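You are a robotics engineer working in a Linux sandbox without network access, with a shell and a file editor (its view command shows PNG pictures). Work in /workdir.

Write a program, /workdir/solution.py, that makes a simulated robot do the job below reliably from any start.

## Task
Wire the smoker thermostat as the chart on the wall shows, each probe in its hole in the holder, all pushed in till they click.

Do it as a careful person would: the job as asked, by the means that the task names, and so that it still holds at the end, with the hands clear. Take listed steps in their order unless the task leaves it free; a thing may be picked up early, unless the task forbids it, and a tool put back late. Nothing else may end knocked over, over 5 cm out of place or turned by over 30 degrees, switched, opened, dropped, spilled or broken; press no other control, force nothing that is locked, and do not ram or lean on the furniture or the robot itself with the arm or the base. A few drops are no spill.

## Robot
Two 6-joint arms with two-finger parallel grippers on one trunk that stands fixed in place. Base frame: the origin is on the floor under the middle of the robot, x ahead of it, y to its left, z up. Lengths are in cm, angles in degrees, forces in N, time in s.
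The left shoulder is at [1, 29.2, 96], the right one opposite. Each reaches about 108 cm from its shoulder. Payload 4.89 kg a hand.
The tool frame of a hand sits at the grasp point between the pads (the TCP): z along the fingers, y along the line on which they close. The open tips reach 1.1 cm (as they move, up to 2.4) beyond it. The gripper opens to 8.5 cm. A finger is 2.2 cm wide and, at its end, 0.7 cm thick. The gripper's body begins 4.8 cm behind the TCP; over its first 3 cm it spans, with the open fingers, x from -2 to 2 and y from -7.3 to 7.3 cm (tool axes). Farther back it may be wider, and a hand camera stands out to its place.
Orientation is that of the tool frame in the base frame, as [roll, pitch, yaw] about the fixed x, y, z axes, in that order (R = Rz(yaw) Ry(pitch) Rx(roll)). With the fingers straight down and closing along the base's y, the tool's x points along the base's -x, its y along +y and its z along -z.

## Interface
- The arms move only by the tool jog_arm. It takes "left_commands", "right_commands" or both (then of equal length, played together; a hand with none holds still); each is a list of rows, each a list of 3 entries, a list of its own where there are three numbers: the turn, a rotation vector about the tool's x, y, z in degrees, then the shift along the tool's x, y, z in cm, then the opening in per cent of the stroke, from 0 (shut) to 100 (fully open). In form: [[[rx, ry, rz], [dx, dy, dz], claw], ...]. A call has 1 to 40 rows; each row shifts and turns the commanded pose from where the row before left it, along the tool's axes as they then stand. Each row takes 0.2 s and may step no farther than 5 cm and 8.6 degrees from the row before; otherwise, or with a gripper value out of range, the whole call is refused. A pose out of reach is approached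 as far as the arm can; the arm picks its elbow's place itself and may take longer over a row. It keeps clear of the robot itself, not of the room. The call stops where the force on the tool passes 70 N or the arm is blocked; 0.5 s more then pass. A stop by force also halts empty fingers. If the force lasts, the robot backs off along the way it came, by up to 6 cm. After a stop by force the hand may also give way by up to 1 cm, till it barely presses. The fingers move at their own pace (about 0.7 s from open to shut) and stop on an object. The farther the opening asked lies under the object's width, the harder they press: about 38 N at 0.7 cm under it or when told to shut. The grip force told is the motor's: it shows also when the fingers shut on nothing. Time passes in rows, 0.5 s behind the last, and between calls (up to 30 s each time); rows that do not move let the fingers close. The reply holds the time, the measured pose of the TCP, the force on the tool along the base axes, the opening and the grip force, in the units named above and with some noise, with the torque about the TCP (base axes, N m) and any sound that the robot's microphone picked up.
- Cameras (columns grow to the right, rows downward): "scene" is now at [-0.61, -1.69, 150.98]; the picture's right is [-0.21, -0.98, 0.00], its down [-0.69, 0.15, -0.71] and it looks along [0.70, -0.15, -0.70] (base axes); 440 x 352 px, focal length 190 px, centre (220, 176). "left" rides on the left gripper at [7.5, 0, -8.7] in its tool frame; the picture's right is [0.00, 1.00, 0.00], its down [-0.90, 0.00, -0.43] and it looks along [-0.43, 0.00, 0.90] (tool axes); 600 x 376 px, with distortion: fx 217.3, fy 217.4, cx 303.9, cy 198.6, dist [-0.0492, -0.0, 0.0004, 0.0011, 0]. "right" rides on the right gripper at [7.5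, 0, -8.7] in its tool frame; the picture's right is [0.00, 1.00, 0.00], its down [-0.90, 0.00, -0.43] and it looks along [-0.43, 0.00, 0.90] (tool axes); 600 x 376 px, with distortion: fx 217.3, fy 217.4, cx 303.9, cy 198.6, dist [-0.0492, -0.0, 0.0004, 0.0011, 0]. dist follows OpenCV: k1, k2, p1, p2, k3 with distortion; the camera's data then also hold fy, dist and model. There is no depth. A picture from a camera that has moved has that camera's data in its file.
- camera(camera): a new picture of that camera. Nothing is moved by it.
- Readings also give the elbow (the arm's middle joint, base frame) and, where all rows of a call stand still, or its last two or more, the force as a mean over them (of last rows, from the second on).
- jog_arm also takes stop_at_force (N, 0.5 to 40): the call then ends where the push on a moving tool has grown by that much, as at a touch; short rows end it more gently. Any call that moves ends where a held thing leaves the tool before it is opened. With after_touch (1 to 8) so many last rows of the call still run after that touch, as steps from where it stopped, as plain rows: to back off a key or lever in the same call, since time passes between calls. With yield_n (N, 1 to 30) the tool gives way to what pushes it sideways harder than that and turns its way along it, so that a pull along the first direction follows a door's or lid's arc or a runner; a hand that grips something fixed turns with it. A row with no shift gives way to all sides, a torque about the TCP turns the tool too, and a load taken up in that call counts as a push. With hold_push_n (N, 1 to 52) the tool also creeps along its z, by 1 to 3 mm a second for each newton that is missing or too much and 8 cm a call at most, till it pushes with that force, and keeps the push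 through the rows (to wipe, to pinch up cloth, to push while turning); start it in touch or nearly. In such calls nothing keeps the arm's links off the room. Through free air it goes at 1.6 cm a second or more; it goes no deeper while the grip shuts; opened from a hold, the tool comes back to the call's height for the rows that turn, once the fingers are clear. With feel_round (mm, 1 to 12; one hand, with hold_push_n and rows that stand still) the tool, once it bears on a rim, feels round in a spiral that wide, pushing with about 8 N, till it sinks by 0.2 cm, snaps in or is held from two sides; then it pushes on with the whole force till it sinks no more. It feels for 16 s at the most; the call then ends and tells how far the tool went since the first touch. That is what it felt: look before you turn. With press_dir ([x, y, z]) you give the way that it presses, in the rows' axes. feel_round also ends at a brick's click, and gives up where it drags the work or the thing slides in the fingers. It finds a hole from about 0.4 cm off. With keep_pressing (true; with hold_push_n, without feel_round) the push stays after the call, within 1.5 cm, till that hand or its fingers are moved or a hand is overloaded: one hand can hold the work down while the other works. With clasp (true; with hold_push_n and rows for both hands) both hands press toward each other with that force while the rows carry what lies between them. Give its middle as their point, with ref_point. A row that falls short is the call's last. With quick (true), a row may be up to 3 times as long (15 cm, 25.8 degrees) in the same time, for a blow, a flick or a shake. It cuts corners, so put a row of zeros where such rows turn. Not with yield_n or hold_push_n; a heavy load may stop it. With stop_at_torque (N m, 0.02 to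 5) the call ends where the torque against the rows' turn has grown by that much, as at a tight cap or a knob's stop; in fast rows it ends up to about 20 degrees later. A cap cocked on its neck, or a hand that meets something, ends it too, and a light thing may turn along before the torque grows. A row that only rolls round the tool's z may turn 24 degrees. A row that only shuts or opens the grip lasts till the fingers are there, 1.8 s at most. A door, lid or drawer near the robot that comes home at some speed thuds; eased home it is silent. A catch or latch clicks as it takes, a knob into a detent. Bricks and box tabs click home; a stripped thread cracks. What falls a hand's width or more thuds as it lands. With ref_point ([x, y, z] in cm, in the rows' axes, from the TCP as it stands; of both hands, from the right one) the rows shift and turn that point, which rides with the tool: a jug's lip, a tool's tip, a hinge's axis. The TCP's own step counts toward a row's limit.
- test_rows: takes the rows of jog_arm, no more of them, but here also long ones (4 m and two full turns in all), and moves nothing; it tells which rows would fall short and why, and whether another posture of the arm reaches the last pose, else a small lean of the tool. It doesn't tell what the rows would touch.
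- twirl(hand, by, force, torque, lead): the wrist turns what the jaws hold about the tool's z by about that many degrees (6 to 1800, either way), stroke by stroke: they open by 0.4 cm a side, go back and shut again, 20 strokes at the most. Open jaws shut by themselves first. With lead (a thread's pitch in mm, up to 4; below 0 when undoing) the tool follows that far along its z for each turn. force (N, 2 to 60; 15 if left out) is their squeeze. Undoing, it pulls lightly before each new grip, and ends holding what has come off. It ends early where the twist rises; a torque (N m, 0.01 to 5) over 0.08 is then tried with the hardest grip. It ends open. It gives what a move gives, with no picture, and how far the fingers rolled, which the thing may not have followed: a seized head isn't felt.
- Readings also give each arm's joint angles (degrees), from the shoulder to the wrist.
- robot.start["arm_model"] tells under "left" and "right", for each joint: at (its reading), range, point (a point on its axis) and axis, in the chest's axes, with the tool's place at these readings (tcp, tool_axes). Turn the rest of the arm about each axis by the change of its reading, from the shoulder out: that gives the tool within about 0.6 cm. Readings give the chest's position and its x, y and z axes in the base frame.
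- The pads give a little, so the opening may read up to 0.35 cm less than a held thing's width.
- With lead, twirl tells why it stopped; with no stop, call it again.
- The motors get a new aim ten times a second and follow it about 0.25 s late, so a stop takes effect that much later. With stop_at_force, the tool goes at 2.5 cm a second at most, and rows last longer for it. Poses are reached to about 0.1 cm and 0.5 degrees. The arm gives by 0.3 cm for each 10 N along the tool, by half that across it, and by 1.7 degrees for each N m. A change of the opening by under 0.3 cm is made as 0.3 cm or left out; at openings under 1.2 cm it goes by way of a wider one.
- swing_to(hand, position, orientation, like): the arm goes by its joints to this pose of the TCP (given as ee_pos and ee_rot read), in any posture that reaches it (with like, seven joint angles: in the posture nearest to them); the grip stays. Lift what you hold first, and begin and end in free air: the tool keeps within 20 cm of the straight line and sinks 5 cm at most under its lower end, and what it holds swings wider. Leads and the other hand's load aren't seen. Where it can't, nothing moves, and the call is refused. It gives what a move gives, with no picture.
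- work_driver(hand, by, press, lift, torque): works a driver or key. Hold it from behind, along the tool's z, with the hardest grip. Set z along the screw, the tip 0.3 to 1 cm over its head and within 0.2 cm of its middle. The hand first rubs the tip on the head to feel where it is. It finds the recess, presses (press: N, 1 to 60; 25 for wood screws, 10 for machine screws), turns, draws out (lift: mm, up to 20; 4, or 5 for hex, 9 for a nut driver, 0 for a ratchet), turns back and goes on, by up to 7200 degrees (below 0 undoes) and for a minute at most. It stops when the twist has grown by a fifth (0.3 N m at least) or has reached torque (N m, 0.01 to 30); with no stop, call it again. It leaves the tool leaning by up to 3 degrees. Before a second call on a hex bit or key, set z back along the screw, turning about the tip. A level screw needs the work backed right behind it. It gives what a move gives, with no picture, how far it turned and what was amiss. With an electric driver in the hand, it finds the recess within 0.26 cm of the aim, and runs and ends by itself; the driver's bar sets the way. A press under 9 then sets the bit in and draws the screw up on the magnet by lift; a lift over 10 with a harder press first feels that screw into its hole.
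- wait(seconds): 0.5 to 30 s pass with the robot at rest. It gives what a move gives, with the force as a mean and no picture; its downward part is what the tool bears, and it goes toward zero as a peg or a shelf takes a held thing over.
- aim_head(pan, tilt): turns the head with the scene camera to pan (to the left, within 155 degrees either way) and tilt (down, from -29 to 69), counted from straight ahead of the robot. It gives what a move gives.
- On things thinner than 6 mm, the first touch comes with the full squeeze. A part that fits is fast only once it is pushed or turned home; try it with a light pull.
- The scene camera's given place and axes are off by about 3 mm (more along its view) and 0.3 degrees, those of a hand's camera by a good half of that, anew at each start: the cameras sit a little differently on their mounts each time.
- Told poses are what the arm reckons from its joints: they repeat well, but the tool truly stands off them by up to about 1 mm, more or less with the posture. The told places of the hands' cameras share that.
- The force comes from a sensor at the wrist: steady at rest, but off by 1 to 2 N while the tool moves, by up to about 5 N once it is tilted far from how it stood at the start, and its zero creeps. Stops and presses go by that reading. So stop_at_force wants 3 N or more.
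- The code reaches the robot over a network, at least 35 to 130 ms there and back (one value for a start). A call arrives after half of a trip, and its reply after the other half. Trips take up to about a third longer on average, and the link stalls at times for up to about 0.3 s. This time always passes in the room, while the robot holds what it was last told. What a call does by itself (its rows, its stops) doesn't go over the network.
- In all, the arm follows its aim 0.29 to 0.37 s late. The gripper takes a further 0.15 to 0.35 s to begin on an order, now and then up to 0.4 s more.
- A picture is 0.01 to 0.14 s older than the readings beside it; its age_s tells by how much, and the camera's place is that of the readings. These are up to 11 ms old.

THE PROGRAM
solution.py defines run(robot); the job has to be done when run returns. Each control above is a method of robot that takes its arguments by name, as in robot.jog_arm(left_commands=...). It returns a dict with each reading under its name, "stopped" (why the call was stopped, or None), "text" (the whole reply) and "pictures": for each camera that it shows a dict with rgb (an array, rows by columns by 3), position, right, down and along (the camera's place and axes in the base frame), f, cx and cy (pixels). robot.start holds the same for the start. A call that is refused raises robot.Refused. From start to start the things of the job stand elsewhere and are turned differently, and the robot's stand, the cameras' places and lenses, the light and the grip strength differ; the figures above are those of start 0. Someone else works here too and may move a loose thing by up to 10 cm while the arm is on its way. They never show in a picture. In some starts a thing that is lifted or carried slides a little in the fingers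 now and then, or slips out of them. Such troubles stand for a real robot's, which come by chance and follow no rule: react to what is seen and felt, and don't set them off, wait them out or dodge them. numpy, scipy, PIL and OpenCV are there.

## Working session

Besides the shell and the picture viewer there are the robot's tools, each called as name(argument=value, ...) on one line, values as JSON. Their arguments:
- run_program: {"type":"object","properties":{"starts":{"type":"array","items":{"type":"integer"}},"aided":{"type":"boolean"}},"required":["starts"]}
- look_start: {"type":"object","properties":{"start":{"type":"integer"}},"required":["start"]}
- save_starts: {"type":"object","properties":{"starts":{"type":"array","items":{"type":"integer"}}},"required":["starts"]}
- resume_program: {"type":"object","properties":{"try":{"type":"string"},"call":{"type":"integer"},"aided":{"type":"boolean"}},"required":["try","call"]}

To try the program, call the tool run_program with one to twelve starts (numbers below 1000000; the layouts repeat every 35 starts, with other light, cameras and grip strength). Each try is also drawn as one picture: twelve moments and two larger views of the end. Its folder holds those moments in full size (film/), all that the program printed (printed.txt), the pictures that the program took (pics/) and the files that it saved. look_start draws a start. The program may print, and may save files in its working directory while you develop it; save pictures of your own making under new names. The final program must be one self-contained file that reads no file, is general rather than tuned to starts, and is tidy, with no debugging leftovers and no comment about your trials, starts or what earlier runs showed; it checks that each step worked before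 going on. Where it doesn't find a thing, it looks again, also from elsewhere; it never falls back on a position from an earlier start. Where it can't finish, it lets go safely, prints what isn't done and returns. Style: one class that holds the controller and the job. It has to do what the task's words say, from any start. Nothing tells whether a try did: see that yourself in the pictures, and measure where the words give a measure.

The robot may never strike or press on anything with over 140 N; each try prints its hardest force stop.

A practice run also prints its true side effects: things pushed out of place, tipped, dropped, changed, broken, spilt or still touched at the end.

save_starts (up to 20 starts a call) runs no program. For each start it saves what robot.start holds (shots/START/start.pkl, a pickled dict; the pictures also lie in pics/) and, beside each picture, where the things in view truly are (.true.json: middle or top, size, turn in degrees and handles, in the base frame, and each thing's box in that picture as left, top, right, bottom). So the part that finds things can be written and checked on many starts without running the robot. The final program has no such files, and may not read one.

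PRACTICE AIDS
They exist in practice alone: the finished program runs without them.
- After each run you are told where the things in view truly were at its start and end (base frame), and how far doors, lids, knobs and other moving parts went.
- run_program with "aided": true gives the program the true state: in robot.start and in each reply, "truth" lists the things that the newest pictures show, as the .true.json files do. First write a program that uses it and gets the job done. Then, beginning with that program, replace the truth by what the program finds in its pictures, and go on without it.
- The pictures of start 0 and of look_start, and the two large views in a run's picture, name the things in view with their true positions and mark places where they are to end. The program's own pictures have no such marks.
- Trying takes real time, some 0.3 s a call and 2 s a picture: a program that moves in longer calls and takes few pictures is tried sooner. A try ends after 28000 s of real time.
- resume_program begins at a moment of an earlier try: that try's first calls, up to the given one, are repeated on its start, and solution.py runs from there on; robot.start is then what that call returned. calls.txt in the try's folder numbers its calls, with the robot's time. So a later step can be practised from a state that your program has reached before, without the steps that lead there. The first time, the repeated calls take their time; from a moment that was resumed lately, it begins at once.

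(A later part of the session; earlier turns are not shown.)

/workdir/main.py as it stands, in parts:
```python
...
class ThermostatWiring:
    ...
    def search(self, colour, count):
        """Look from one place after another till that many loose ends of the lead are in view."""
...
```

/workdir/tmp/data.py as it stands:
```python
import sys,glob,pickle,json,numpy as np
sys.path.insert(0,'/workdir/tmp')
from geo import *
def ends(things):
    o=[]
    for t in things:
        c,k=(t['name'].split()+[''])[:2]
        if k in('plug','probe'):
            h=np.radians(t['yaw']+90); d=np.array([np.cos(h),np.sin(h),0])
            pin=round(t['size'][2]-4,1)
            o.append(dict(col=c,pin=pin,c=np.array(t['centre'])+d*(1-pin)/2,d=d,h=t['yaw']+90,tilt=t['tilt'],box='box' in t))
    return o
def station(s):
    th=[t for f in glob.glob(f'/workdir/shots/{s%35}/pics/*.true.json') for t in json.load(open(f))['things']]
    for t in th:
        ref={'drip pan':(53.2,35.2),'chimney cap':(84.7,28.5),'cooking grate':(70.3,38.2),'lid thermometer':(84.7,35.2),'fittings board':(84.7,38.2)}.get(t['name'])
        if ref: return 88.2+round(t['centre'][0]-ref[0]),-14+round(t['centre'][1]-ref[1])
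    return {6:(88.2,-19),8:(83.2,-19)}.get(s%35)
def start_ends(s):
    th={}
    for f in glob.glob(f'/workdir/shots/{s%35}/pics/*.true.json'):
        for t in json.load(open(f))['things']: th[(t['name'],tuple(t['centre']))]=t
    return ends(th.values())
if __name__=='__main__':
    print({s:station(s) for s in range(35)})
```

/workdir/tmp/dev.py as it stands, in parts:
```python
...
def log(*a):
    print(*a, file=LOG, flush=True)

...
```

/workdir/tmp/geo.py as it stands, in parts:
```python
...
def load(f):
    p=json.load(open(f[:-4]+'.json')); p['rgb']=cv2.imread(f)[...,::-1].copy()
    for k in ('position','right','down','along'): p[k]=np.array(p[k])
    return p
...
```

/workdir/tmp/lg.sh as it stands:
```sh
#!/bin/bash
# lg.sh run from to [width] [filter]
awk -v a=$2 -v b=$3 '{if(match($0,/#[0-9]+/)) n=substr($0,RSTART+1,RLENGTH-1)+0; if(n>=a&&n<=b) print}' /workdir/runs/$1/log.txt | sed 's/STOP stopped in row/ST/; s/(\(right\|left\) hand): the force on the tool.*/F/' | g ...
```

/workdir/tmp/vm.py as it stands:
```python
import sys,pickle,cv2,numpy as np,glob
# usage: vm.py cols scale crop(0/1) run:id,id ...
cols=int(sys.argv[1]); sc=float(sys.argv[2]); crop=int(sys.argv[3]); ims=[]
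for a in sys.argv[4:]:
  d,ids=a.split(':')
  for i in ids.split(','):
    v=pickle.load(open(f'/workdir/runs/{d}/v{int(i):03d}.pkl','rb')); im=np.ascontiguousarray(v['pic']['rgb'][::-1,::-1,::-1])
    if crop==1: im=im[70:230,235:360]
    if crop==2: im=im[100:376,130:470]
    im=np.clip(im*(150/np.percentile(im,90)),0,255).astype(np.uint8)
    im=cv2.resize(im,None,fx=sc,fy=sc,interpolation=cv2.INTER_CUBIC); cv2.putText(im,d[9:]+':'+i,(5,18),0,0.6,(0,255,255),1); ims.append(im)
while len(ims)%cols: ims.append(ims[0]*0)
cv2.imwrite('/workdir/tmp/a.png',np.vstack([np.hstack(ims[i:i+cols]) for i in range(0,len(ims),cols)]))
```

```bash
cd /workdir && cat > tmp/cap.py <<'EOF'
import sys,re,glob; sys.path[:0]=['/workdir/tmp']
from off import *
import matplotlib; matplotlib.use('Agg')
EOF
python3 -c "import matplotlib" 2>&1 | tail -1; cat > tmp/cap.py <<'EOF'
import sys,re,glob; sys.path[:0]=['/workdir/tmp']
from off import *
import cv2
rows=[]
for d in sorted(sum([glob.glob(f'/workdir/runs/{a}*') for a in sys.argv[1:]],[])):
    L=open(d+'/log.txt').read().split('\n'); s=int(d.split('start')[-1]); st=station(s)
    o=re.search(r'origin \[(.*?)\]',' '.join(L[-3:])); o=np.array(o[1].split(),float)
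    Y=min((-14,-19,-24),key=lambda y:abs(y-o[1]))
    cur=None
    for k,l in enumerate(L):
        m=re.match(r'  look v(\d+) #\d+ (\w+) \[(.*?)\]',l)
        if m: last=(int(m[1]),np.array(m[3].split(),float))
        m=re.match(r'  inhand (.*) off \[(.*?)\] h (\S+) tilt (\S+)',l)
        if m:
            r=pickle.load(open(f'{d}/v{last[0]:03d}.pkl','rb')); name=m[1]; y,pin=TW.SOCKETS[name]
            off=np.array(m[2].split(),float); h=float(m[3]); t=float(m[4])-90
            X=min((88.2,83.2,78.2),key=lambda x:abs(x-o[0]))
            sock=(np.array([X,Y+y,79])-r['origin'])@r['axes']
            cur=dict(d=d[-11:],name=name,pin=pin,off=off,h=h,t=t,sock=sock,z0=last[1][2]-6.2,n=0,pokes=[])
        m=re.match(r'   \. #(\d+) .* g9.0 p\[(.*?)\]',l)
        if m and cur:
            p=np.array(m[2].split(),float); cur['pokes'].append(p)
        if l.startswith('< insert') and cur:
            P=cur['pokes']; ok=l.endswith('True')
            for i,p in enumerate(P[1:],1):
                ey=p[1]+cur['off'][1]+np.radians(cur['h'])*(cur['pin']+1.5)-cur['sock'][1]
                ez=p[2]-2.03+cur['off'][2]-5
                rows.append((cur['d'],cur['name'],cur['pin'],i,ey,ez,cur['t'],ok and i==len(P)-1,p[0]-P[0][0]))
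            cur=None
im=np.full((500,1500,3),255,np.uint8)
for j,pin in enumerate((1.0,1.4,5.0)):
    for r in (0.1,0.2,0.3): cv2.circle(im,(250+500*j,250),int(r*400),(200,200,200),1)
    for r in rows:
        if r[2]==pin:
            cv2.circle(im,(int(250+500*j-r[4]*400),int(250-r[5]*400)),6 if r[3]==1 else 3,(0,160,0) if r[7] else (0,0,255),-1 if abs(r[6])<1.5 else 1)
cv2.imwrite('/workdir/tmp/a.png',im)
for r in rows:
    if r[3]==1 and not r[7]: print(r[0],r[1],np.round(r[4:7],2))
print(sum(r[3]==1 for r in rows))
EOF
python3 tmp/cap.py 013_start[0-9] 013_start1[257] 013_start23 015 2>&1 | grep -v "^013_start21"
```

```text
ModuleNotFoundError: No module named 'matplotlib'
/013_start0 FLAT [0.28 0.07 0.  ]
/013_start0 HOLDER B [ 0.09  0.07 -2.  ]
013_start17 HOLDER C [-0.02  0.07  0.  ]
013_start17 HOLDER C [-0.02  0.07  0.  ]
013_start23 FAN [  0.28   0.55 -22.  ]
013_start23 FAN [  0.28   0.55 -22.  ]
/013_start7 HOLDER C [0.09 0.02 2.  ]
/013_start7 POINT [-0.06  0.02  0.  ]
/013_start7 POINT [ -0.24   0.35 -11.  ]
/013_start7 HOLDER B [ 0.12  1.54 14.  ]
/013_start8 POWER [-0.   -0.04 -2.  ]
/013_start9 POINT [ 0.07 -0.05  0.  ]
/015_start0 FLAT [0.25 0.19 3.  ]
/015_start0 FAN [ 0.08 -0.03  0.  ]
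015_start15 HOLDER B [-0.02  0.18  3.  ]
015_start18 HOLDER C [-0.16  0.01  0.  ]
015_start18 POINT [ 0.12  0.24 -8.  ]
015_start18 HOLDER C [0.05 0.53 6.  ]
262
```

View /workdir/tmp/a.png

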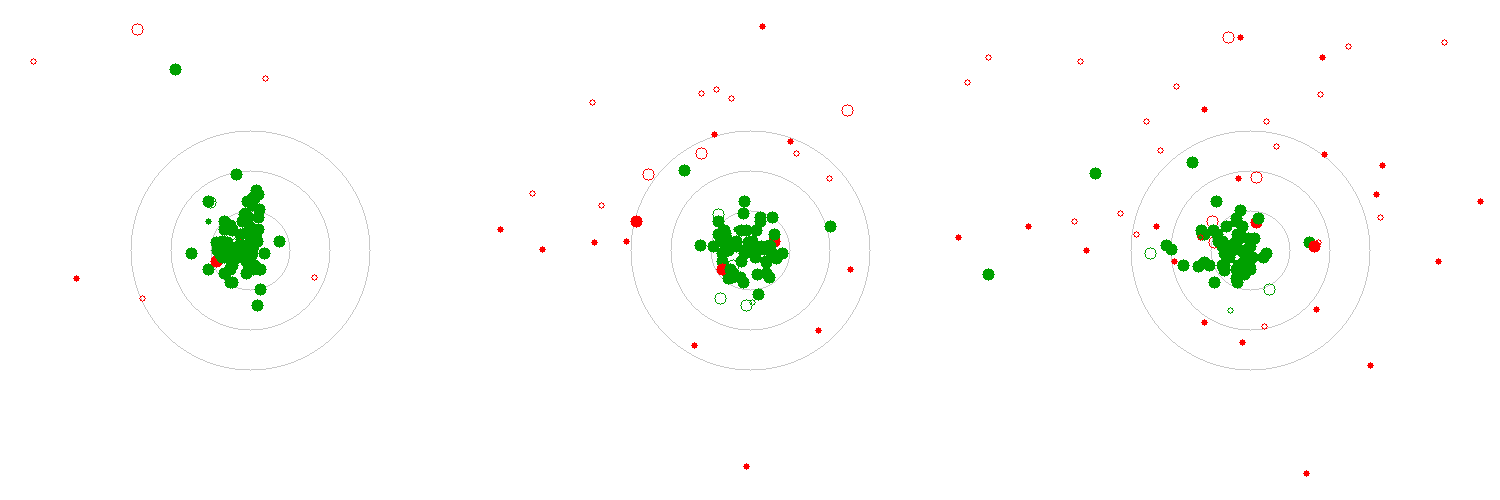

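```bash
cd /workdir && grep -n -A16 "inhand FAN" runs/015_start0/log.txt | sed 's/STOP stopped in row/ST/; s/(\(right\|left\) hand): the force on the tool.*/F/' | cut -c1-130; grep -A16 "inhand POWER" runs/013_start8/log.txt | sed 's/STOP stopped in row/ST/; s/(\(right\|left\) hand): the force on the tool.*/F/'| cut -c1-130; grep -B1 "inhand" runs/015_start18/log.txt runs/015_start0/log.txt | grep look | cut -c1-60 | tr '\n' ' '
```

```text
376:  inhand FAN off [-0.2   0.19 -0.  ] h 0.0 tilt 90
377-   . #239 t494 r n18 g9.0 p[-3.34  3.66  8.28] h-0 F[-2.7 -1.1 -0.6] op1.36 ST 10 F
378-   . #240 t495 r n1 g30.0 p[-4.17  3.64  8.23] h-0 F[-0.4 -0.7 -0.2] op1.36  
379-   . #241 t496 r n1 g6.0 p[-4.18  3.54  6.96] h-0 F[-0.4 -0.6  0.8] op1.36  
380-   . #242 t498 r n18 g9.0 p[-3.36  3.57  7.  ] h-0 F[-1.  -0.4  2. ] op1.36 ST 8 F
381-   . #243 t499 r n1 g30.0 p[-4.2   3.56  7.02] h-0 F[-0.3 -0.1 -0.5] op1.36  
382-   . #244 t500 r n1 g6.0 p[-4.16  3.98  7.01] h-0 F[ 0.2 -0.5 -0.3] op1.36  
383-   . #245 t502 r n18 g9.0 p[-3.24  3.92  6.96] h-0 F[-1.3 -0.7 -0.6] op1.36 ST 10 F
384-   . #246 t504 r n1 g30.0 p[-4.21  3.93  6.98] h-0 F[ 0.  -0.1 -0.2] op1.36  
385-   . #247 t504 r n1 g6.0 p[-4.24  3.27  7.04] h-0 F[-1.  -0.7 -0.5] op1.36  
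386-   . #248 t507 r n18 g9.0 p[-3.22  3.51  7.05] h0 F[-1.3  3.3 -0.4] op1.36 ST 10 F
387-   . #249 t508 r n1 g30.0 p[-4.16  3.28  7.  ] h0 F[-0.2 -0.6 -0.1] op1.36  
388-   . #250 t509 r n1 g6.0 p[-4.17  3.64  7.27] h-0 F[-0.3 -1.   0. ] op1.36  
389-   . #251 t512 r n18 g9.0 p[-2.8   3.59  7.1 ] h-0 F[-0.4  0.1 -2.5] op1.36 ST 13 F
390-   . #252 t515 r n12 g30.0 p[-2.27  3.59  7.08] h-0 F[-1.3 -0.6 -2.5] op1.36 ST 12 F
391-< push_home #252 True
392-< insert #252 True
  inhand POWER off [ 0.08  0.02 -0.04] h 0.0 tilt 88
   . #363 t787 r n18 g9.0 p[-3.26  7.49  8.12] h0 F[-1.5  0.8 -0.6] op1.40 ST 10 F
   . #364 t788 r n1 g30.0 p[-4.13  7.51  8.17] h0 F[ 0.1  0.7 -0.5] op1.40  
   . #365 t790 r n1 g6.0 p[-4.13  7.53  7.02] h0 F[ 0.4  0.5 -0.4] op1.40  
   . #366 t792 r n18 g9.0 p[-3.29  7.46  7.03] h0 F[-0.2 -0.2  0.3] op1.40 ST 8 F
   . #367 t793 r n1 g30.0 p[-4.17  7.54  6.98] h0 F[ 0.1  0.5 -0.7] op1.40  
   . #368 t794 r n1 g6.0 p[-4.23  7.72  6.96] h0 F[ 0.3  0.1 -0.5] op1.40  
   . #369 t796 r n18 g9.0 p[-3.26  7.73  6.95] h0 F[-0.5 -0.1 -0.5] op1.40 ST 10 F
   . #370 t797 r n1 g30.0 p[-4.2   7.74  6.9 ] h0 F[ 0.4  0.1 -0.3] op1.40  
   . #371 t798 r n1 g6.0 p[-4.18  7.19  6.97] h-0 F[ 0.2  0.3 -0.4] op1.40  
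   . #372 t801 r n18 g9.0 p[-3.28  7.3   7.  ] h-0 F[-0.5  5.  -0.4] op1.40 ST 10 F
   . #373 t802 r n1 g30.0 p[-4.11  7.19  6.9 ] h-0 F[ 0.6  0.4 -0.4] op1.40  
   . #374 t803 r n1 g6.0 p[-4.16  7.55  7.17] h-0 F[ 0.2  0.2 -0.8] op1.40  
   . #375 t806 r n18 g9.0 p[-2.84  7.5   7.09] h-0 F[ 0.7  0.3 -1. ] op1.40 ST 12 F
   . #376 t809 r n12 g30.0 p[-2.32  7.48  7.1 ] h-0 F[-5.1 -1.2  0. ] op1.40 ST 12 F
< push_home #376 None
< insert #376 True
runs/015_start18/log.txt-  look v014 #70 right [ -8.19 -22.5 runs/015_start18/log.txt-  look v018 #133 right [-4.64 -3.8  runs/015_start18/log.txt-  look v030 #173 right [ -8.08 -18. runs/015_start18/log.txt-  look v034 #198 right [-4.56  0.15 runs/015_start18/log.txt-  look v041 #240 right [-4.6  -7.39 runs/015_start18/log.txt-  look v046 #279 right [ -8.29 -13. runs/015_start18/log.txt-  look v080 #458 right [-4.24 16.04 runs/015_start18/log.txt-  look v084 #482 right [-4.22  3.99 runs/015_start18/log.txt-  look v088 #506 left [-4.16 26.26  runs/015_start18/log.txt-  look v092 #529 left [-4.15  7.79  runs/015_start18/log.txt-  look v099 #592 right [ -8.23 -22. runs/015_start18/log.txt-  look v103 #651 right [ -8.21 -22. runs/015_start18/log.txt-  look v116 #728 right [-4.63 -7.45 runs/015_start0/log.txt-  look v010 #39 right [-4.6  -3.81   runs/015_start0/log.txt-  look v014 #82 right [ -8.15 -22.79 runs/015_start0/log.txt-  look v018 #106 right [ -8.21 -18.4 runs/015_start0/log.txt-  look v022 #131 right [-4.55 -0.17  runs/015_start0/log.txt-  look v030 #173 right [-4.61 -7.76  runs/015_start0/log.txt-  look v037 #214 right [ -8.15 -14.3 runs/015_start0/log.txt-  look v041 #238 right [-4.23  3.6   runs/015_start0/log.txt-  look v045 #270 right [-4.2  15.57  runs/015_start0/log.txt-  look v049 #294 left [-4.09 25.86   runs/015_start0/log.txt-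  look v053 #318 right [-4.17  7.44  
```

```bash
cd /workdir && cat > solution.py <<'EOF'
import numpy as np
from scipy.spatial.transform import Rotation
def run(robot):
    s=robot.start
    R=Rotation.from_euler("xyz",s["right_ee_rot"],degrees=True).as_matrix()
    print("start",s["right_ee_pos"],s["right_opening"])
    d=R.T@[1,0,0]
    r=robot.jog_arm(right_commands=[[[0,0,0],list(map(float,0.15*d)),0]]*12,stop_at_force=4)
    print(r["right_ee_pos"],r["right_contact_force"],r["stopped"],r["clock"])
    r=robot.jog_arm(right_commands=[[[0,0,0],[0,0,0],0]]*2,hold_push_n=26,feel_round=6,press_dir=list(map(float,d)))
    print("\n".join(l for l in r["text"].split("\n") if not l.startswith(("left","chest","head","right_joint","right_elbow","right joints"))))
EOF
```

```text
(no output)
```

resume_program(try="015_start18", call=73)

```text
start 18: the program ran to its end; ended at 169 s after 2 calls; force stops 0; side effects: th blue b is still touched; picture: runs/016_start18/film.png
truly, at the start (base frame, cm): black lead middle [67.2, 11.1, 74.3]; black plug middle [77.0, 11.9, 74.7], turned -101.0 degrees; black plug middle [76.1, 6.8, 74.7], turned -101.0 degrees; white lead middle [65.8, -3.6, 74.3]; white plug middle [74.9, -0.5, 74.7], turned -85.0 degrees; white plug middle [75.6, -5.5, 74.7], turned -88.0 degrees; red lead middle [60.6, -9.6, 74.4]; red plug middle [70.9, -10.3, 74.7], turned -107.0 degrees; red probe middle [69.8, -15.5, 74.7], turned -108.0 degrees; blue lead middle [61.4, -25.0, 74.4]; blue plug middle [70.7, -20.6, 74.7], turned -78.0 degrees; blue probe middle [72.1, -25.6, 74.7], turned -80.0 degrees; yellow lead middle [57.3, -33.2, 74.3]; yellow plug middle [67.2, -31.4, 74.8], turned -98.0 degrees; yellow probe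 middle [67.7, -36.8, 74.7], turned -92.0 degrees; drip pan middle [48.2, 35.2, 76.1], turned 0.0 degrees
truly, at the end (base frame, cm): black lead middle [67.2, 11.1, 74.3]; black plug middle [77.0, 11.9, 74.7], turned -101.0 degrees; black plug middle [76.1, 6.8, 74.7], turned -101.0 degrees; white lead middle [65.8, -3.6, 74.3]; white plug middle [74.9, -0.5, 74.7], turned -85.0 degrees; white plug middle [75.6, -5.5, 74.7], turned -88.0 degrees; red lead middle [60.6, -9.6, 74.4]; red plug middle [70.9, -10.3, 74.7], turned -107.0 degrees; red probe middle [69.8, -15.5, 74.7], turned -108.0 degrees; blue lead middle [69.4, -33.9, 75.5]; blue plug middle [70.3, -21.6, 74.7], turned -24.0 degrees; blue probe middle [83.5, -36.4, 79.0], turned -90.0 degrees; yellow lead middle [70.7, -41.7, 74.8]; yellow plug middle [80.7, -43.3, 74.8], turned -106.0 degrees; yellow probe middle [79.6, -46.7, 74.7], turned -108.0 degrees; drip pan middle [48.2, 35.2, 76.1], turned 0.0 degrees
start [74.76, -36.75, 81.09] 1.4
[75.26, -36.73, 81.02] [-1.1, -0.7, 0.4] stopped in row 7 (right hand): the force on the tool changed by as much as was asked; the commanded pose now lies on the row's line, as far along as the tool got 156.4
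clock: 168.5
right_ee_pos: [81.19, -36.4, 81.24]
right_ee_rot: [-179.9, 5.5, 180.0]
right_contact_force: [-5.8, 0.2, 3.4]
right_mean force: [-8.75, -0.38, 2.05]
right_ft_torque: [0.02, -0.1, -0.02]
right_opening: 1.4
right_grasp_force: 26.0
the right tool went since the first touch: [5.91, 0.32, 0.12]
heard: snap
stopped in row 2 (right hand): it sank and bears again, or is held from two sides; the commanded pose is now the measured one
```

resume_program(try="015_start0", call=42)

```text
start 0: the program ran to its end; ended at 86 s after 2 calls; force stops 0; side effects: th blue a is still touched; picture: runs/017_start0/film.png
truly, at the start (base frame, cm): black lead middle [62.2, 12.0, 74.2]; black plug middle [72.0, 12.5, 74.7], turned -102.0 degrees; black plug middle [70.9, 7.5, 74.7], turned -102.0 degrees; white lead middle [72.6, -1.5, 74.3]; white plug middle [79.8, 5.2, 74.7], turned -62.0 degrees; white plug middle [82.2, 0.6, 74.7], turned -62.0 degrees; red lead middle [67.2, -15.0, 74.3]; red plug middle [74.7, -7.8, 74.7], turned -60.0 degrees; red probe middle [77.5, -12.2, 74.7], turned -60.0 degrees; blue lead middle [70.3, -20.1, 74.4]; blue plug middle [80.1, -23.5, 74.7], turned -123.0 degrees; blue probe middle [77.5, -28.0, 74.7], turned -123.0 degrees; yellow lead middle [82.1, -45.2, 74.3]; yellow plug middle [91.4, -40.6, 74.7], turned -78.0 degrees; yellow probe middle [92.8, -45.6, 74.7], turned -78.0 degrees; drip pan middle [53.2, 35.2, 76.1], turned 0.0 degrees
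truly, at the end (base frame, cm): black lead middle [62.2, 12.0, 74.2]; black plug middle [72.0, 12.5, 74.7], turned -102.0 degrees; black plug middle [70.9, 7.5, 74.7], turned -102.0 degrees; white lead middle [72.6, -1.5, 74.3]; white plug middle [79.8, 5.2, 74.7], turned -62.0 degrees; white plug middle [82.2, 0.6, 74.7], turned -62.0 degrees; red lead middle [67.3, -14.9, 74.3]; red plug middle [74.7, -7.9, 74.7], turned -60.0 degrees; red probe middle [77.9, -12.2, 74.7], turned -62.0 degrees; blue lead middle [73.5, -18.9, 75.4]; blue plug middle [86.7, -17.8, 79.0], turned -90.0 degrees; blue probe middle [77.5, -28.0, 74.7], turned -124.0 degrees; yellow lead middle [82.1, -45.2, 74.3]; yellow plug middle [91.4, -40.6, 74.7], turned -78.0 degrees; yellow probe middle [92.8, -45.6, 74.7], turned -78.0 degrees; drip pan middle [53.2, 35.2, 76.1], turned 0.0 degrees
start [83.68, -17.68, 81.19] 1.36
[84.15, -17.65, 81.13] [-1.3, 0.4, -0.3] stopped in row 6 (right hand): the force on the tool changed by as much as was asked; the commanded pose now lies on the row's line, as far along as the tool got 77.0
clock: 85.7
right_ee_pos: [85.93, -17.87, 81.05]
right_ee_rot: [-179.4, 6.0, 179.6]
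right_contact_force: [-2.6, -1.0, 2.3]
right_mean force: [-11.01, -0.17, 1.57]
right_ft_torque: [-0.03, -0.07, 0.0]
right_opening: 1.36
right_grasp_force: 37.6
the right tool went since the first touch: [1.75, -0.22, -0.08]
heard: snap
stopped in row 2 (right hand): it sank and bears again, or is held from two sides; the commanded pose is now the measured one
```

```bash
cd /workdir && python3 - <<'EOF'
import pickle
for d,i in (('015_start18',14),('015_start0',10)):
    r=pickle.load(open(f'runs/{d}/v{i:03d}.pkl','rb')); print(r['state']['right_ee_rot'], r['state']['right_grasp_force'])
EOF
sed -i 's/print("start",s\["right_ee_pos"\]/print("start",s["right_ee_rot"],s["right_ee_pos"]/; s/print(r\["right_ee_pos"\],r/print(r["right_ee_rot"],r["right_ee_pos"],r/' solution.py; echo '    print(list(r.keys()))' >> solution.py; tail -3 runs/016_start18/calls.txt | cut -c1-300
```

```text
[179.8, 15.1, 180.0] 25.8
[-179.9, 15.1, -180.0] 37.7
73 154.5 s jog_arm
74 156.4 s jog_arm
75 168.5 s jog_arm
```

resume_program(try="015_start0", call=42)

```text
start 0: the program ran to its end; ended at 86 s after 2 calls; force stops 0; side effects: th blue a is still touched; picture: runs/018_start0/film.png
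truly, at the start (base frame, cm): black lead middle [62.2, 12.0, 74.2]; black plug middle [72.0, 12.5, 74.7], turned -102.0 degrees; black plug middle [70.9, 7.5, 74.7], turned -102.0 degrees; white lead middle [72.6, -1.5, 74.3]; white plug middle [79.8, 5.2, 74.7], turned -62.0 degrees; white plug middle [82.2, 0.6, 74.7], turned -62.0 degrees; red lead middle [67.2, -15.0, 74.3]; red plug middle [74.7, -7.8, 74.7], turned -60.0 degrees; red probe middle [77.5, -12.2, 74.7], turned -60.0 degrees; blue lead middle [70.3, -20.1, 74.4]; blue plug middle [80.1, -23.5, 74.7], turned -123.0 degrees; blue probe middle [77.5, -28.0, 74.7], turned -123.0 degrees; yellow lead middle [82.1, -45.2, 74.3]; yellow plug middle [91.4, -40.6, 74.7], turned -78.0 degrees; yellow probe middle [92.8, -45.6, 74.7], turned -78.0 degrees; drip pan middle [53.2, 35.2, 76.1], turned 0.0 degrees
truly, at the end (base frame, cm): black lead middle [62.2, 12.0, 74.2]; black plug middle [70.9, 7.5, 74.7], turned -102.0 degrees; white lead middle [72.6, -1.5, 74.3]; white plug middle [79.8, 5.2, 74.7], turned -62.0 degrees; white plug middle [82.2, 0.6, 74.7], turned -62.0 degrees; red lead middle [67.3, -14.9, 74.3]; red plug middle [74.7, -7.9, 74.7], turned -60.0 degrees; red probe middle [77.9, -12.2, 74.7], turned -62.0 degrees; blue lead middle [73.5, -18.9, 75.4]; blue plug middle [86.7, -17.8, 79.0], turned -90.0 degrees; blue probe middle [77.5, -28.0, 74.7], turned -124.0 degrees; yellow lead middle [82.1, -45.2, 74.3]; yellow plug middle [91.4, -40.6, 74.7], turned -78.0 degrees; yellow probe middle [92.8, -45.6, 74.7], turned -78.0 degrees; drip pan middle [53.2, 35.2, 76.1], turned 0.0 degrees; cooking grate middle [70.3, 38.2, 75.9], turned -90.0 degrees
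start [-179.9, 15.1, 180.0] [83.68, -17.68, 81.19] 1.36
[-180.0, 15.1, 180.0] [84.15, -17.65, 81.13] [-1.3, 0.4, -0.3] stopped in row 6 (right hand): the force on the tool changed by as much as was asked; the commanded pose now lies on the row's line, as far along as the tool got 77.0
clock: 85.7
right_ee_pos: [85.93, -17.87, 81.05]
right_ee_rot: [-179.4, 6.0, 179.6]
right_contact_force: [-2.6, -1.0, 2.3]
right_mean force: [-11.01, -0.17, 1.57]
right_ft_torque: [-0.03, -0.07, 0.0]
right_opening: 1.36
right_grasp_force: 37.6
the right tool went since the first touch: [1.75, -0.22, -0.08]
heard: snap
stopped in row 2 (right hand): it sank and bears again, or is held from two sides; the commanded pose is now the measured one
['stopped', 'text', 'clock', 'left_ee_pos', 'left_ee_rot', 'left_contact_force', 'left_mean force', 'left_ft_torque', 'left_opening', 'left_grasp_force', 'left_joint angles', 'left_elbow', 'right_ee_pos', 'right_ee_rot', 'right_contact_force', 'right_mean force', 'right_ft_torque', 'right_opening', 'right_grasp_force', 'right_joint angles', 'right_elbow', "right joints allow a turn about the tool's z of", 'the right tool went since the first touch', 'chest position', 'chest axes', 'head pan, tilt', 'heard', 'stopped in row 2 (right hand)', 'pictures']
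```

```bash
cd /workdir && cat > solution.py <<'EOF'
import numpy as np
from scipy.spatial.transform import Rotation
def run(robot):
    s=robot.start
    R=Rotation.from_euler("xyz",s["right_ee_rot"],degrees=True).as_matrix()
    d=R.T@[1,0,0]
    r=robot.jog_arm(right_commands=[[[0,0,0],list(map(float,0.15*d)),0]]*12,stop_at_force=4)
    print(r["right_ee_rot"],r["right_ee_pos"],r["right_contact_force"],r["clock"])
    r=robot.jog_arm(right_commands=[[[0,0,0],[0,0,0],0]]*2,hold_push_n=9,feel_round=6,press_dir=list(map(float,d)))
    print("\n".join(l for l in r["text"].split("\n") if not l.startswith(("left","chest","head","right_joint","right_elbow","right joints"))))
    print(r['the right tool went since the first touch'])
EOF
```

```text
(no output)
```

resume_program(try="015_start18", call=73)

```text
start 18: the program ran to its end; ended at 167 s after 2 calls; force stops 0; side effects: th blue b is still touched; picture: runs/019_start18/film.png
truly, at the start (base frame, cm): black lead middle [67.2, 11.1, 74.3]; black plug middle [77.0, 11.9, 74.7], turned -101.0 degrees; black plug middle [76.1, 6.8, 74.7], turned -101.0 degrees; white lead middle [65.8, -3.6, 74.3]; white plug middle [74.9, -0.5, 74.7], turned -85.0 degrees; white plug middle [75.6, -5.5, 74.7], turned -88.0 degrees; red lead middle [60.6, -9.6, 74.4]; red plug middle [70.9, -10.3, 74.7], turned -107.0 degrees; red probe middle [69.8, -15.5, 74.7], turned -108.0 degrees; blue lead middle [61.4, -25.0, 74.4]; blue plug middle [70.7, -20.6, 74.7], turned -78.0 degrees; blue probe middle [72.1, -25.6, 74.7], turned -80.0 degrees; yellow lead middle [57.3, -33.2, 74.3]; yellow plug middle [67.2, -31.4, 74.8], turned -98.0 degrees; yellow probe middle [67.7, -36.8, 74.7], turned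 -92.0 degrees; drip pan middle [48.2, 35.2, 76.1], turned 0.0 degrees
truly, at the end (base frame, cm): black lead middle [67.2, 11.1, 74.3]; white lead middle [65.8, -3.6, 74.3]; white plug middle [74.9, -0.5, 74.7], turned -85.0 degrees; white plug middle [75.6, -5.5, 74.7], turned -88.0 degrees; red lead middle [60.6, -9.6, 74.4]; red plug middle [70.9, -10.3, 74.7], turned -107.0 degrees; red probe middle [69.8, -15.5, 74.7], turned -108.0 degrees; blue lead middle [67.7, -33.6, 75.5]; blue plug middle [70.2, -21.6, 74.7], turned -30.0 degrees; blue probe middle [81.2, -36.4, 79.0], turned -90.0 degrees; yellow lead middle [70.0, -41.8, 75.1]; yellow plug middle [79.7, -42.7, 74.9], turned -110.0 degrees; yellow probe middle [79.6, -46.7, 74.7], turned -108.0 degrees; drip pan middle [48.2, 35.2, 76.1], turned 0.0 degrees; cooking grate middle [65.3, 38.2, 75.9], turned -90.0 degrees; heat baffle middle [52.3, 55.2, 77.2], turned 0.0 degrees
[179.8, 15.0, 180.0] [75.26, -36.73, 81.02] [-1.1, -0.7, 0.4] 156.4
clock: 167.1
right_ee_pos: [78.15, -36.37, 81.12]
right_ee_rot: [-179.6, 12.5, 179.8]
right_contact_force: [-1.2, -0.4, 1.0]
right_mean force: [-6.04, -0.44, 1.24]
right_ft_torque: [0.07, -0.05, -0.05]
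right_opening: 1.4
right_grasp_force: 26.0
the right tool went since the first touch: [2.88, 0.35, 0.01]
stopped in row 2 (right hand): it sank and bears again, or is held from two sides; the commanded pose is now the measured one
[2.88, 0.35, 0.01]
```

```bash
cd /workdir && tmp/lg.sh 015_start18 205 325 150 "^   \. \|^< search\|^> search\|^< plan\|^< pick" | head -60; python3 tmp/vm.py 3 1.25 2 015_start18:11,19,35,38,42,47,48,51,113
```

```text
< wire #205 None
> wire #205 yellow
  look v035 #208 right [-12.04 -10.94  20.98]
  found end[yellow [ -5.51 -31.71   0.68] h-36 p0 m0.98 pin0.12] true pin5.0 err[-0.26 -0.22 -0.02] dh-3 tilt90
  found end[yellow [ -3.28 -27.11   0.68] h-45 p0 m0.96 pin0.01] true pin1.4 err[-0.28 -0.17 -0.02] dh0 tilt90
  look v036 #210 right [ -5.04 -18.95  19.96]
  found end[yellow [ -2.92 -27.37   0.68] h-45 p0 m0.98 pin0.02] true pin1.4 err[ 0.08 -0.43 -0.02] dh0 tilt90
  look v037 #214 right [ -4.16 -26.65   9.77]
  found end[yellow [ -3.26 -27.01   0.68] h-44 p0 m0.95 pin0.02] true pin1.4 err[-0.26 -0.07 -0.02] dh1 tilt90
< approach #214 grip[right yellow->POINT at [ -3.27 -27.01   0.68] h-30 skew15 t30 en0.0 covFalse flip0 behind0.0 op3.0 direct0 cost11.6]
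> put_down #218 view grip[right yellow->POINT at [ -3.27 -27.01   0.68] h-30 skew15 t30 en0.0 covFalse flip0 behind0.0 op3.0 direct0 cost11.6] (-10.7,
< put_down #224 None
  look v038 #227 right [-11.99 -10.91  20.95]
  found end[yellow [ -5.25 -31.24   0.68] h-56 p0 m0.98 pin0.13] true pin5.0 err[-0.3  -0.18 -0.02] dh-2 tilt90
  found end[yellow [ -6.34 -10.54   0.68] h6 p0 m0.96 pin0.01] true pin1.4 err[-0.21 -0.24 -0.22] dh0 tilt82
  look v039 #229 right [-6.31 -2.31 19.97]
  found end[yellow [ -6.07 -10.69   0.68] h5 p0 m1.00 pin0.00] true pin1.4 err[ 0.05 -0.39 -0.22] dh-1 tilt82
  look v040 #232 right [ -6.85 -10.84   9.74]
  found end[yellow [ -6.24 -10.48   0.68] h5 p0 m0.94 pin0.01] true pin1.4 err[-0.12 -0.19 -0.22] dh-1 tilt82
< approach #232 grip[right yellow->POINT at [ -6.41 -10.61   0.68] h5 skew0 t15 en0.0 covFalse flip0 behind0.0 op3.0 direct1 cost0.0]
> insert #236 grip[right yellow->POINT at [ -6.41 -10.61   0.68] h5 skew0 t15 en0.0 covFalse flip0 behind0.0 op3.0 direct1 cost0.0]
  look v041 #240 right [-4.6  -7.39  8.15]
  inhand POINT off [ 0.06 -0.    0.24] h 2.0 tilt 82
< push_home #254 False
> push_from_behind #254 right
< push_home #258 False
< push_from_behind #258 False
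< insert #259 False
  look v042 #263 right [-12.01 -10.86  20.93]
  found end[yellow [ -5.41 -30.35   0.68] h-68 p0 m0.98 pin0.13] true pin5.0 err[-0.32 -0.2  -0.02] dh-2 tilt90
  look v043 #265 right [ -2.97 -24.8   21.02]
  found end[yellow [-1.38 -4.73  0.68] h6 p0 m0.99 pin0.00] true pin1.4 err[ 0.74  2.65 -4.22] dh7 tilt93
  found end[yellow [ -5.37 -30.41   0.68] h-68 p0 m0.97 pin0.14] true pin5.0 err[-0.28 -0.26 -0.02] dh-2 tilt90
  look v044 #267 right [ -5.37 -22.18  19.94]
  found end[yellow [ -5.04 -30.62   0.68] h-68 p0 m0.99 pin0.22] true pin5.0 err[ 0.04 -0.47 -0.02] dh-2 tilt90
  look v045 #270 right [ -5.36 -29.85   9.75]
  found end[yellow [ -5.27 -30.12   0.68] h-68 p0 m0.96 pin0.26] true pin5.0 err[-0.19  0.03 -0.02] dh-2 tilt90
< approach #270 grip[right yellow->HOLDER A at [ -5.25 -30.14   0.68] h-68 skew0 t15 en0.0 covFalse flip0 behind0.0 op3.0 direct1 cost1.2]
> insert #274 grip[right yellow->HOLDER A at [ -5.25 -30.14   0.68] h-68 skew0 t15 en0.0 covFalse flip0 behind0.0 op3.0 direct1 cost1.2]
  look v046 #279 right [ -8.29 -13.91   8.24]
  inhand HOLDER A off [-0.08  0.04 -0.  ] h 0.0 tilt 90
< push_home #286 True
< insert #286 True
  look v047 #290 right [-12.03 -10.87  20.95]
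  found nothing yellow [(array([-2.12, -7.38,  4.9 ]), 0.0), (array([-1.72, -7.39,  4.9 ]), -180.0), (array([ -1.43, -13.79,   5.  ]), 0.0), (array([ 
  look v048 #292 right [ -2.89 -24.87  20.94]
  found end[yellow [-1.39 -4.72  0.68] h6 p0 m1.00 pin0.00] true pin1.4 err[ 0.73  2.67 -4.22] dh6 tilt93
  look v049 #294 right [-4.94  3.48 19.88]
  found end[yellow [-1.95 -8.27  0.68] h4 p0 m0.97 pin0.00] true pin1.4 err[ 0.17 -0.88 -4.22] dh4 tilt93
  look v050 #298 right [-8.59 -8.71  9.53]
< approach #298 grip[right yellow->POINT at [-8.43 -8.71  0.19] h4 skew0 t3 en0.0 covFalse flip0 behind6.5 op3.0 direct0 cost12.0]
> drag_back #302 grip[right yellow->POINT at [-8.43 -8.71  0.19] h4 skew0 t3 en0.0 covFalse flip0 behind6.5 op3.0 direct0 cost12.0]
< drag_back #306 None
  look v051 #309 right [-12.06 -10.87  20.99]
  found nothing yellow [(array([-2.12, -7.38,  4.8 ]), -1.0), (array([-1.72, -7.39,  4.8 ]), -181.0), (array([ -1.43, -13.79,   5.  ]), 0.0), (array([
  look v052 #311 right [ -3.01 -24.8   21.04]
  found end[yellow [-1.37 -4.71  0.68] h7 p0 m0.98 pin0.00] true pin1.4 err[ 0.75  2.67 -4.12] dh8 tilt94
  look v053 #313 right [-4.97  3.47 19.93]
  found end[yellow [-1.97 -8.2   0.68] h5 p0 m0.98 pin0.00] true pin1.4 err[ 0.15 -0.82 -4.12] dh6 tilt94
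  look v054 #316 right [-10.43  -9.18   9.53]
```

View /workdir/tmp/a.png

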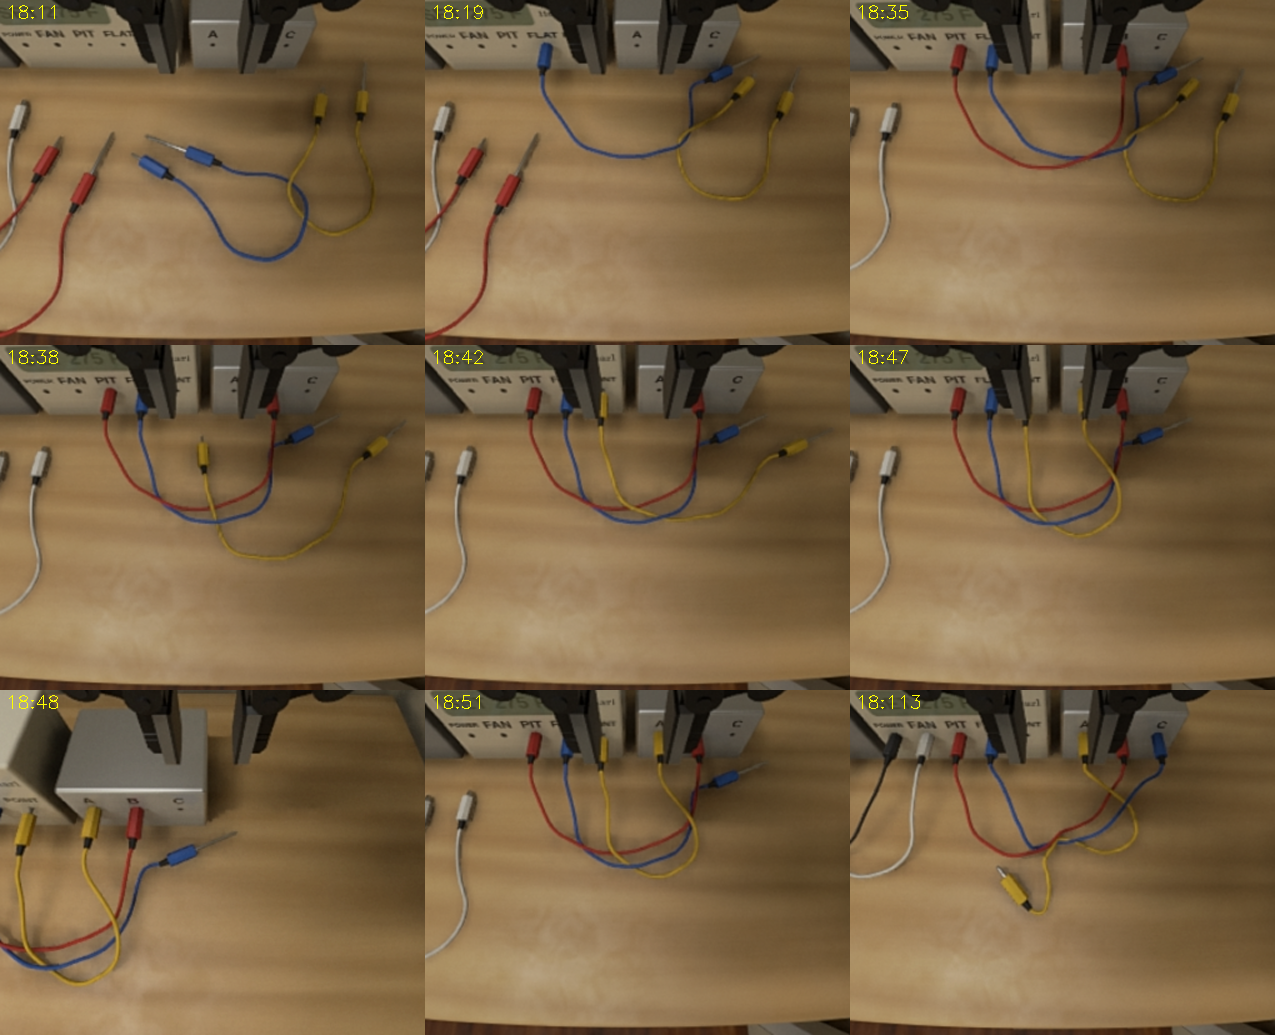

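```bash
cd /workdir && tmp/lg.sh 015_start18 250 259 150 | grep "   \. "; tmp/lg.sh 015_start15 96 113 150 | grep "   \. \|inhand" | grep -v "g30.0 p\[ -8\|g6.0 p\[ -8"; tmp/lg.sh 015_start26 236 335 150 "^   \. \|^< search\|^> search\|^< plan\|^< pick\|^> " | head -50; python3 tmp/vm.py 3 1.25 2 015_start26:39,43,44,45,49,52,53,55,58
```

```text
   . #250 t498 r n18 g9.0 p[-3.65 -7.69  6.97] h0 F[-1.7  0.4  0.7] op1.40 ST 10 F
   . #251 t499 r n1 g30.0 p[-4.59 -7.67  6.98] h0 F[0.1 0.1 0.7] op1.40  
   . #252 t500 r n1 g6.0 p[-4.61 -7.28  7.28] h0 F[-0.3 -0.3  0.6] op1.40  
   . #253 t503 r n18 g9.0 p[-3.25 -7.37  7.18] h-0 F[ 0.5 -2.2  0.9] op1.40 ST 13 F
   . #254 t505 r n15 g30.0 p[-3.05 -7.37  7.13] h-0 F[-1.3 -2.6 -0.4] op1.40 ST 9 F
   . #255 t506 r n1 g- p[-3.03 -7.23  7.23] h0 F[-0.5  0.3  0.8] op2.48  
   . #256 t507 r n1 g6.0 p[-4.01 -7.25  7.25] h0 F[-0.2  0.3  0.8] op2.48  
   . #257 t509 r n1 g- p[-4.01 -7.25  7.24] h0 F[-0.4  0.2  0.8] op1.32  
   . #258 t512 r n11 g30.0 p[-2.69 -7.19  7.83] h0 F[-0.7  0.1  3.2] op0.00 ST 11 (right hand): the held thing left the tool; the commanded pose is no
   . #259 t514 r n2 g30.0 p[-5.72 -7.22  7.69] h0 F[-0.3  0.3  0.6] op0.00  
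   . #96 t196 r n18 g9.0 p[ -7.16 -18.55   6.98] h0 F[-1.5  0.4 -1.2] op1.37 ST 11 F
   . #99 t201 r n18 g9.0 p[ -7.16 -18.04   7.31] h0 F[-1.7 -0.2 -0.8] op1.37 ST 11 F
   . #102 t205 r n18 g9.0 p[ -7.16 -18.4    7.29] h0 F[-1.7 -0.1 -1.5] op1.37 ST 10 F
   . #105 t211 r n18 g9.0 p[ -6.09 -18.26   6.71] h1 F[ 2.4  2.9 -2. ] op1.41 ST 16 F
   . #106 t213 r n9 g15.0 p[ -5.86 -18.26   6.76] h0 F[ 1.1  3.2 -1.1] op1.41 ST 4 F
   . #107 t215 r n33 g30.0 p[ -5.61 -18.24   6.76] h0 F[-3.9  3.4  1.7] op1.37 ST 10 F
   . #108 t217 r n1 g- p[ -5.61 -18.25   6.79] h0 F[-0.3 -0.3 -0.3] op2.48  
   . #109 t218 r n1 g6.0 p[ -6.6  -18.33   6.7 ] h-0 F[-0.3 -0.3 -0.7] op2.48  
   . #110 t219 r n1 g- p[ -6.6  -18.29   6.72] h0 F[-0.1  1.4 -0.1] op1.41  
   . #111 t222 r n11 g30.0 p[ -5.91 -18.21   6.7 ] h0 F[-28.2   2.4   3.6] op1.41  
   . #112 t223 r n1 g- p[ -5.92 -18.22   6.69] h0 F[-6.   4.1 -0.2] op1.41  
   . #113 t225 r n2 g30.0 p[ -9.13 -18.31   6.62] h-0 F[-0.1 -0.5 -0.5] op1.41  
< push_home #240 True
< insert #240 True
  look v042 #244 right [-12.01   9.83  20.99]
  found end[white [-5.41  5.61  0.68] h70 p0 m0.92 pin0.01] true pin1.0 err[ 0.2  -0.11 -0.02] dh-3 tilt90
  look v043 #246 right [-5.33 -2.65 20.  ]
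  found end[white [-5.64  5.67  0.68] h71 p0 m0.77 pin0.00] true pin1.0 err[-0.03 -0.04 -0.02] dh-2 tilt90
  look v044 #250 right [-13.54  -1.53   9.55]
< approach #250 None
  look v045 #253 right [-12.03   9.77  21.03]
  found end[white [-5.42  5.61  0.68] h70 p0 m0.92 pin0.02] true pin1.0 err[ 0.19 -0.11 -0.02] dh-3 tilt90
  look v046 #255 right [-5.43 -2.61 20.02]
  found end[white [-5.64  5.67  0.68] h71 p0 m0.79 pin0.00] true pin1.0 err[-0.03 -0.05 -0.02] dh-2 tilt90
  look v047 #258 right [-13.55  -1.51   9.6 ]
< approach #258 None
  look v048 #261 right [-11.97   9.86  20.99]
  found end[white [-5.41  5.59  0.68] h70 p0 m0.91 pin0.01] true pin1.0 err[ 0.2  -0.13 -0.02] dh-3 tilt90
  look v049 #263 right [-5.37 -2.63 20.02]
  found end[white [-5.63  5.67  0.68] h71 p0 m0.79 pin0.00] true pin1.0 err[-0.02 -0.05 -0.02] dh-2 tilt90
  look v050 #266 right [-13.48  -1.5    9.55]
< approach #266 grip[right white->FAN at [-13.43  -1.57   0.19] h-34 skew-105 t3 en0.0 covFalse flip0 behind12.5 op3.0 direct0 cost13.4]
< drag_back #275 None
  look v051 #278 right [-12.12   9.74  20.91]
  found end[white [-6.39 -4.02  0.68] h-26 p0 m0.85 pin0.02] true pin1.0 err[ 0.35 -0.35 -0.32] dh-2 tilt78
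  look v052 #280 right [-6.43  4.18 19.91]
  found end[white [-6.46 -3.77  0.68] h-28 p0 m0.67 pin0.01] true pin1.0 err[ 0.29 -0.09 -0.32] dh-4 tilt78
  look v053 #283 right [-7.23 -3.56  9.71]
  found end[white [-6.24 -3.97  0.68] h-29 p0 m0.86 pin0.01] true pin1.0 err[ 0.5  -0.29 -0.32] dh-5 tilt78
< approach #283 grip[right white->FAN at [-6.57 -3.75  0.68] h-13 skew15 t15 en0.0 covFalse flip0 behind0.0 op3.0 direct1 cost6.9]
  look v054 #291 right [-12.01   9.76  20.99]
  found end[white [-5.19 -3.86  0.68] h-13 p0 m0.92 pin0.00] true pin1.0 err[ 0.35 -0.37 -0.22] dh-1 tilt82
  look v055 #293 right [ -5.11 -12.18  19.93]
  found end[white [-5.43 -3.68  0.68] h-14 p0 m0.64 pin0.00] true pin1.0 err[ 0.11 -0.2  -0.22] dh-2 tilt82
  look v056 #297 right [-15.69  -1.07   9.54]
< approach #297 grip[right white->FAN at [-15.59  -1.11   0.19] h-24 skew-10 t3 en0.0 covFalse flip0 behind10.5 op2.2 direct0 cost13.3]
< drag_back #306 None
  look v057 #310 right [-12.09   9.76  20.95]
  found end[white [-9.11 -4.4   0.68] h-47 p0 m0.90 pin0.01] true pin1.0 err[ 0.43 -0.44 -0.22] dh-5 tilt81
  look v058 #312 right [-0.87 -4.44 19.89]
  found end[white [-9.25 -4.2   0.68] h-46 p0 m0.65 pin0.00] true pin1.0 err[ 0.29 -0.23 -0.22] dh-4 tilt81
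  look v059 #316 right [-9.8  -3.6   9.71]
  found end[white [-9.21 -4.39  0.68] h-47 p0 m0.91 pin0.01] true pin1.0 err[ 0.33 -0.42 -0.22] dh-5 tilt81
< approach #316 grip[right white->FAN at [-9.4  -4.11  0.68] h-46 skew0 t15 en4.5 covTrue flip0 behind0.0 op2.2 direct1 cost4.3]
< put_down #329 None
  look v060 #332 right [-12.05   9.73  21.09]
  found end[white [-7.45  5.03  0.68] h1 p0 m0.94 pin0.00] true pin1.0 err[ 0.16 -0.19 -0.02] dh1 tilt90
  look v061 #334 right [-7.43 -3.28 19.96]
  found end[white [-7.57  5.06  0.68] h1 p0 m0.75 pin0.01] true pin1.0 err[ 0.04 -0.17 -0.02] dh1 tilt90
```

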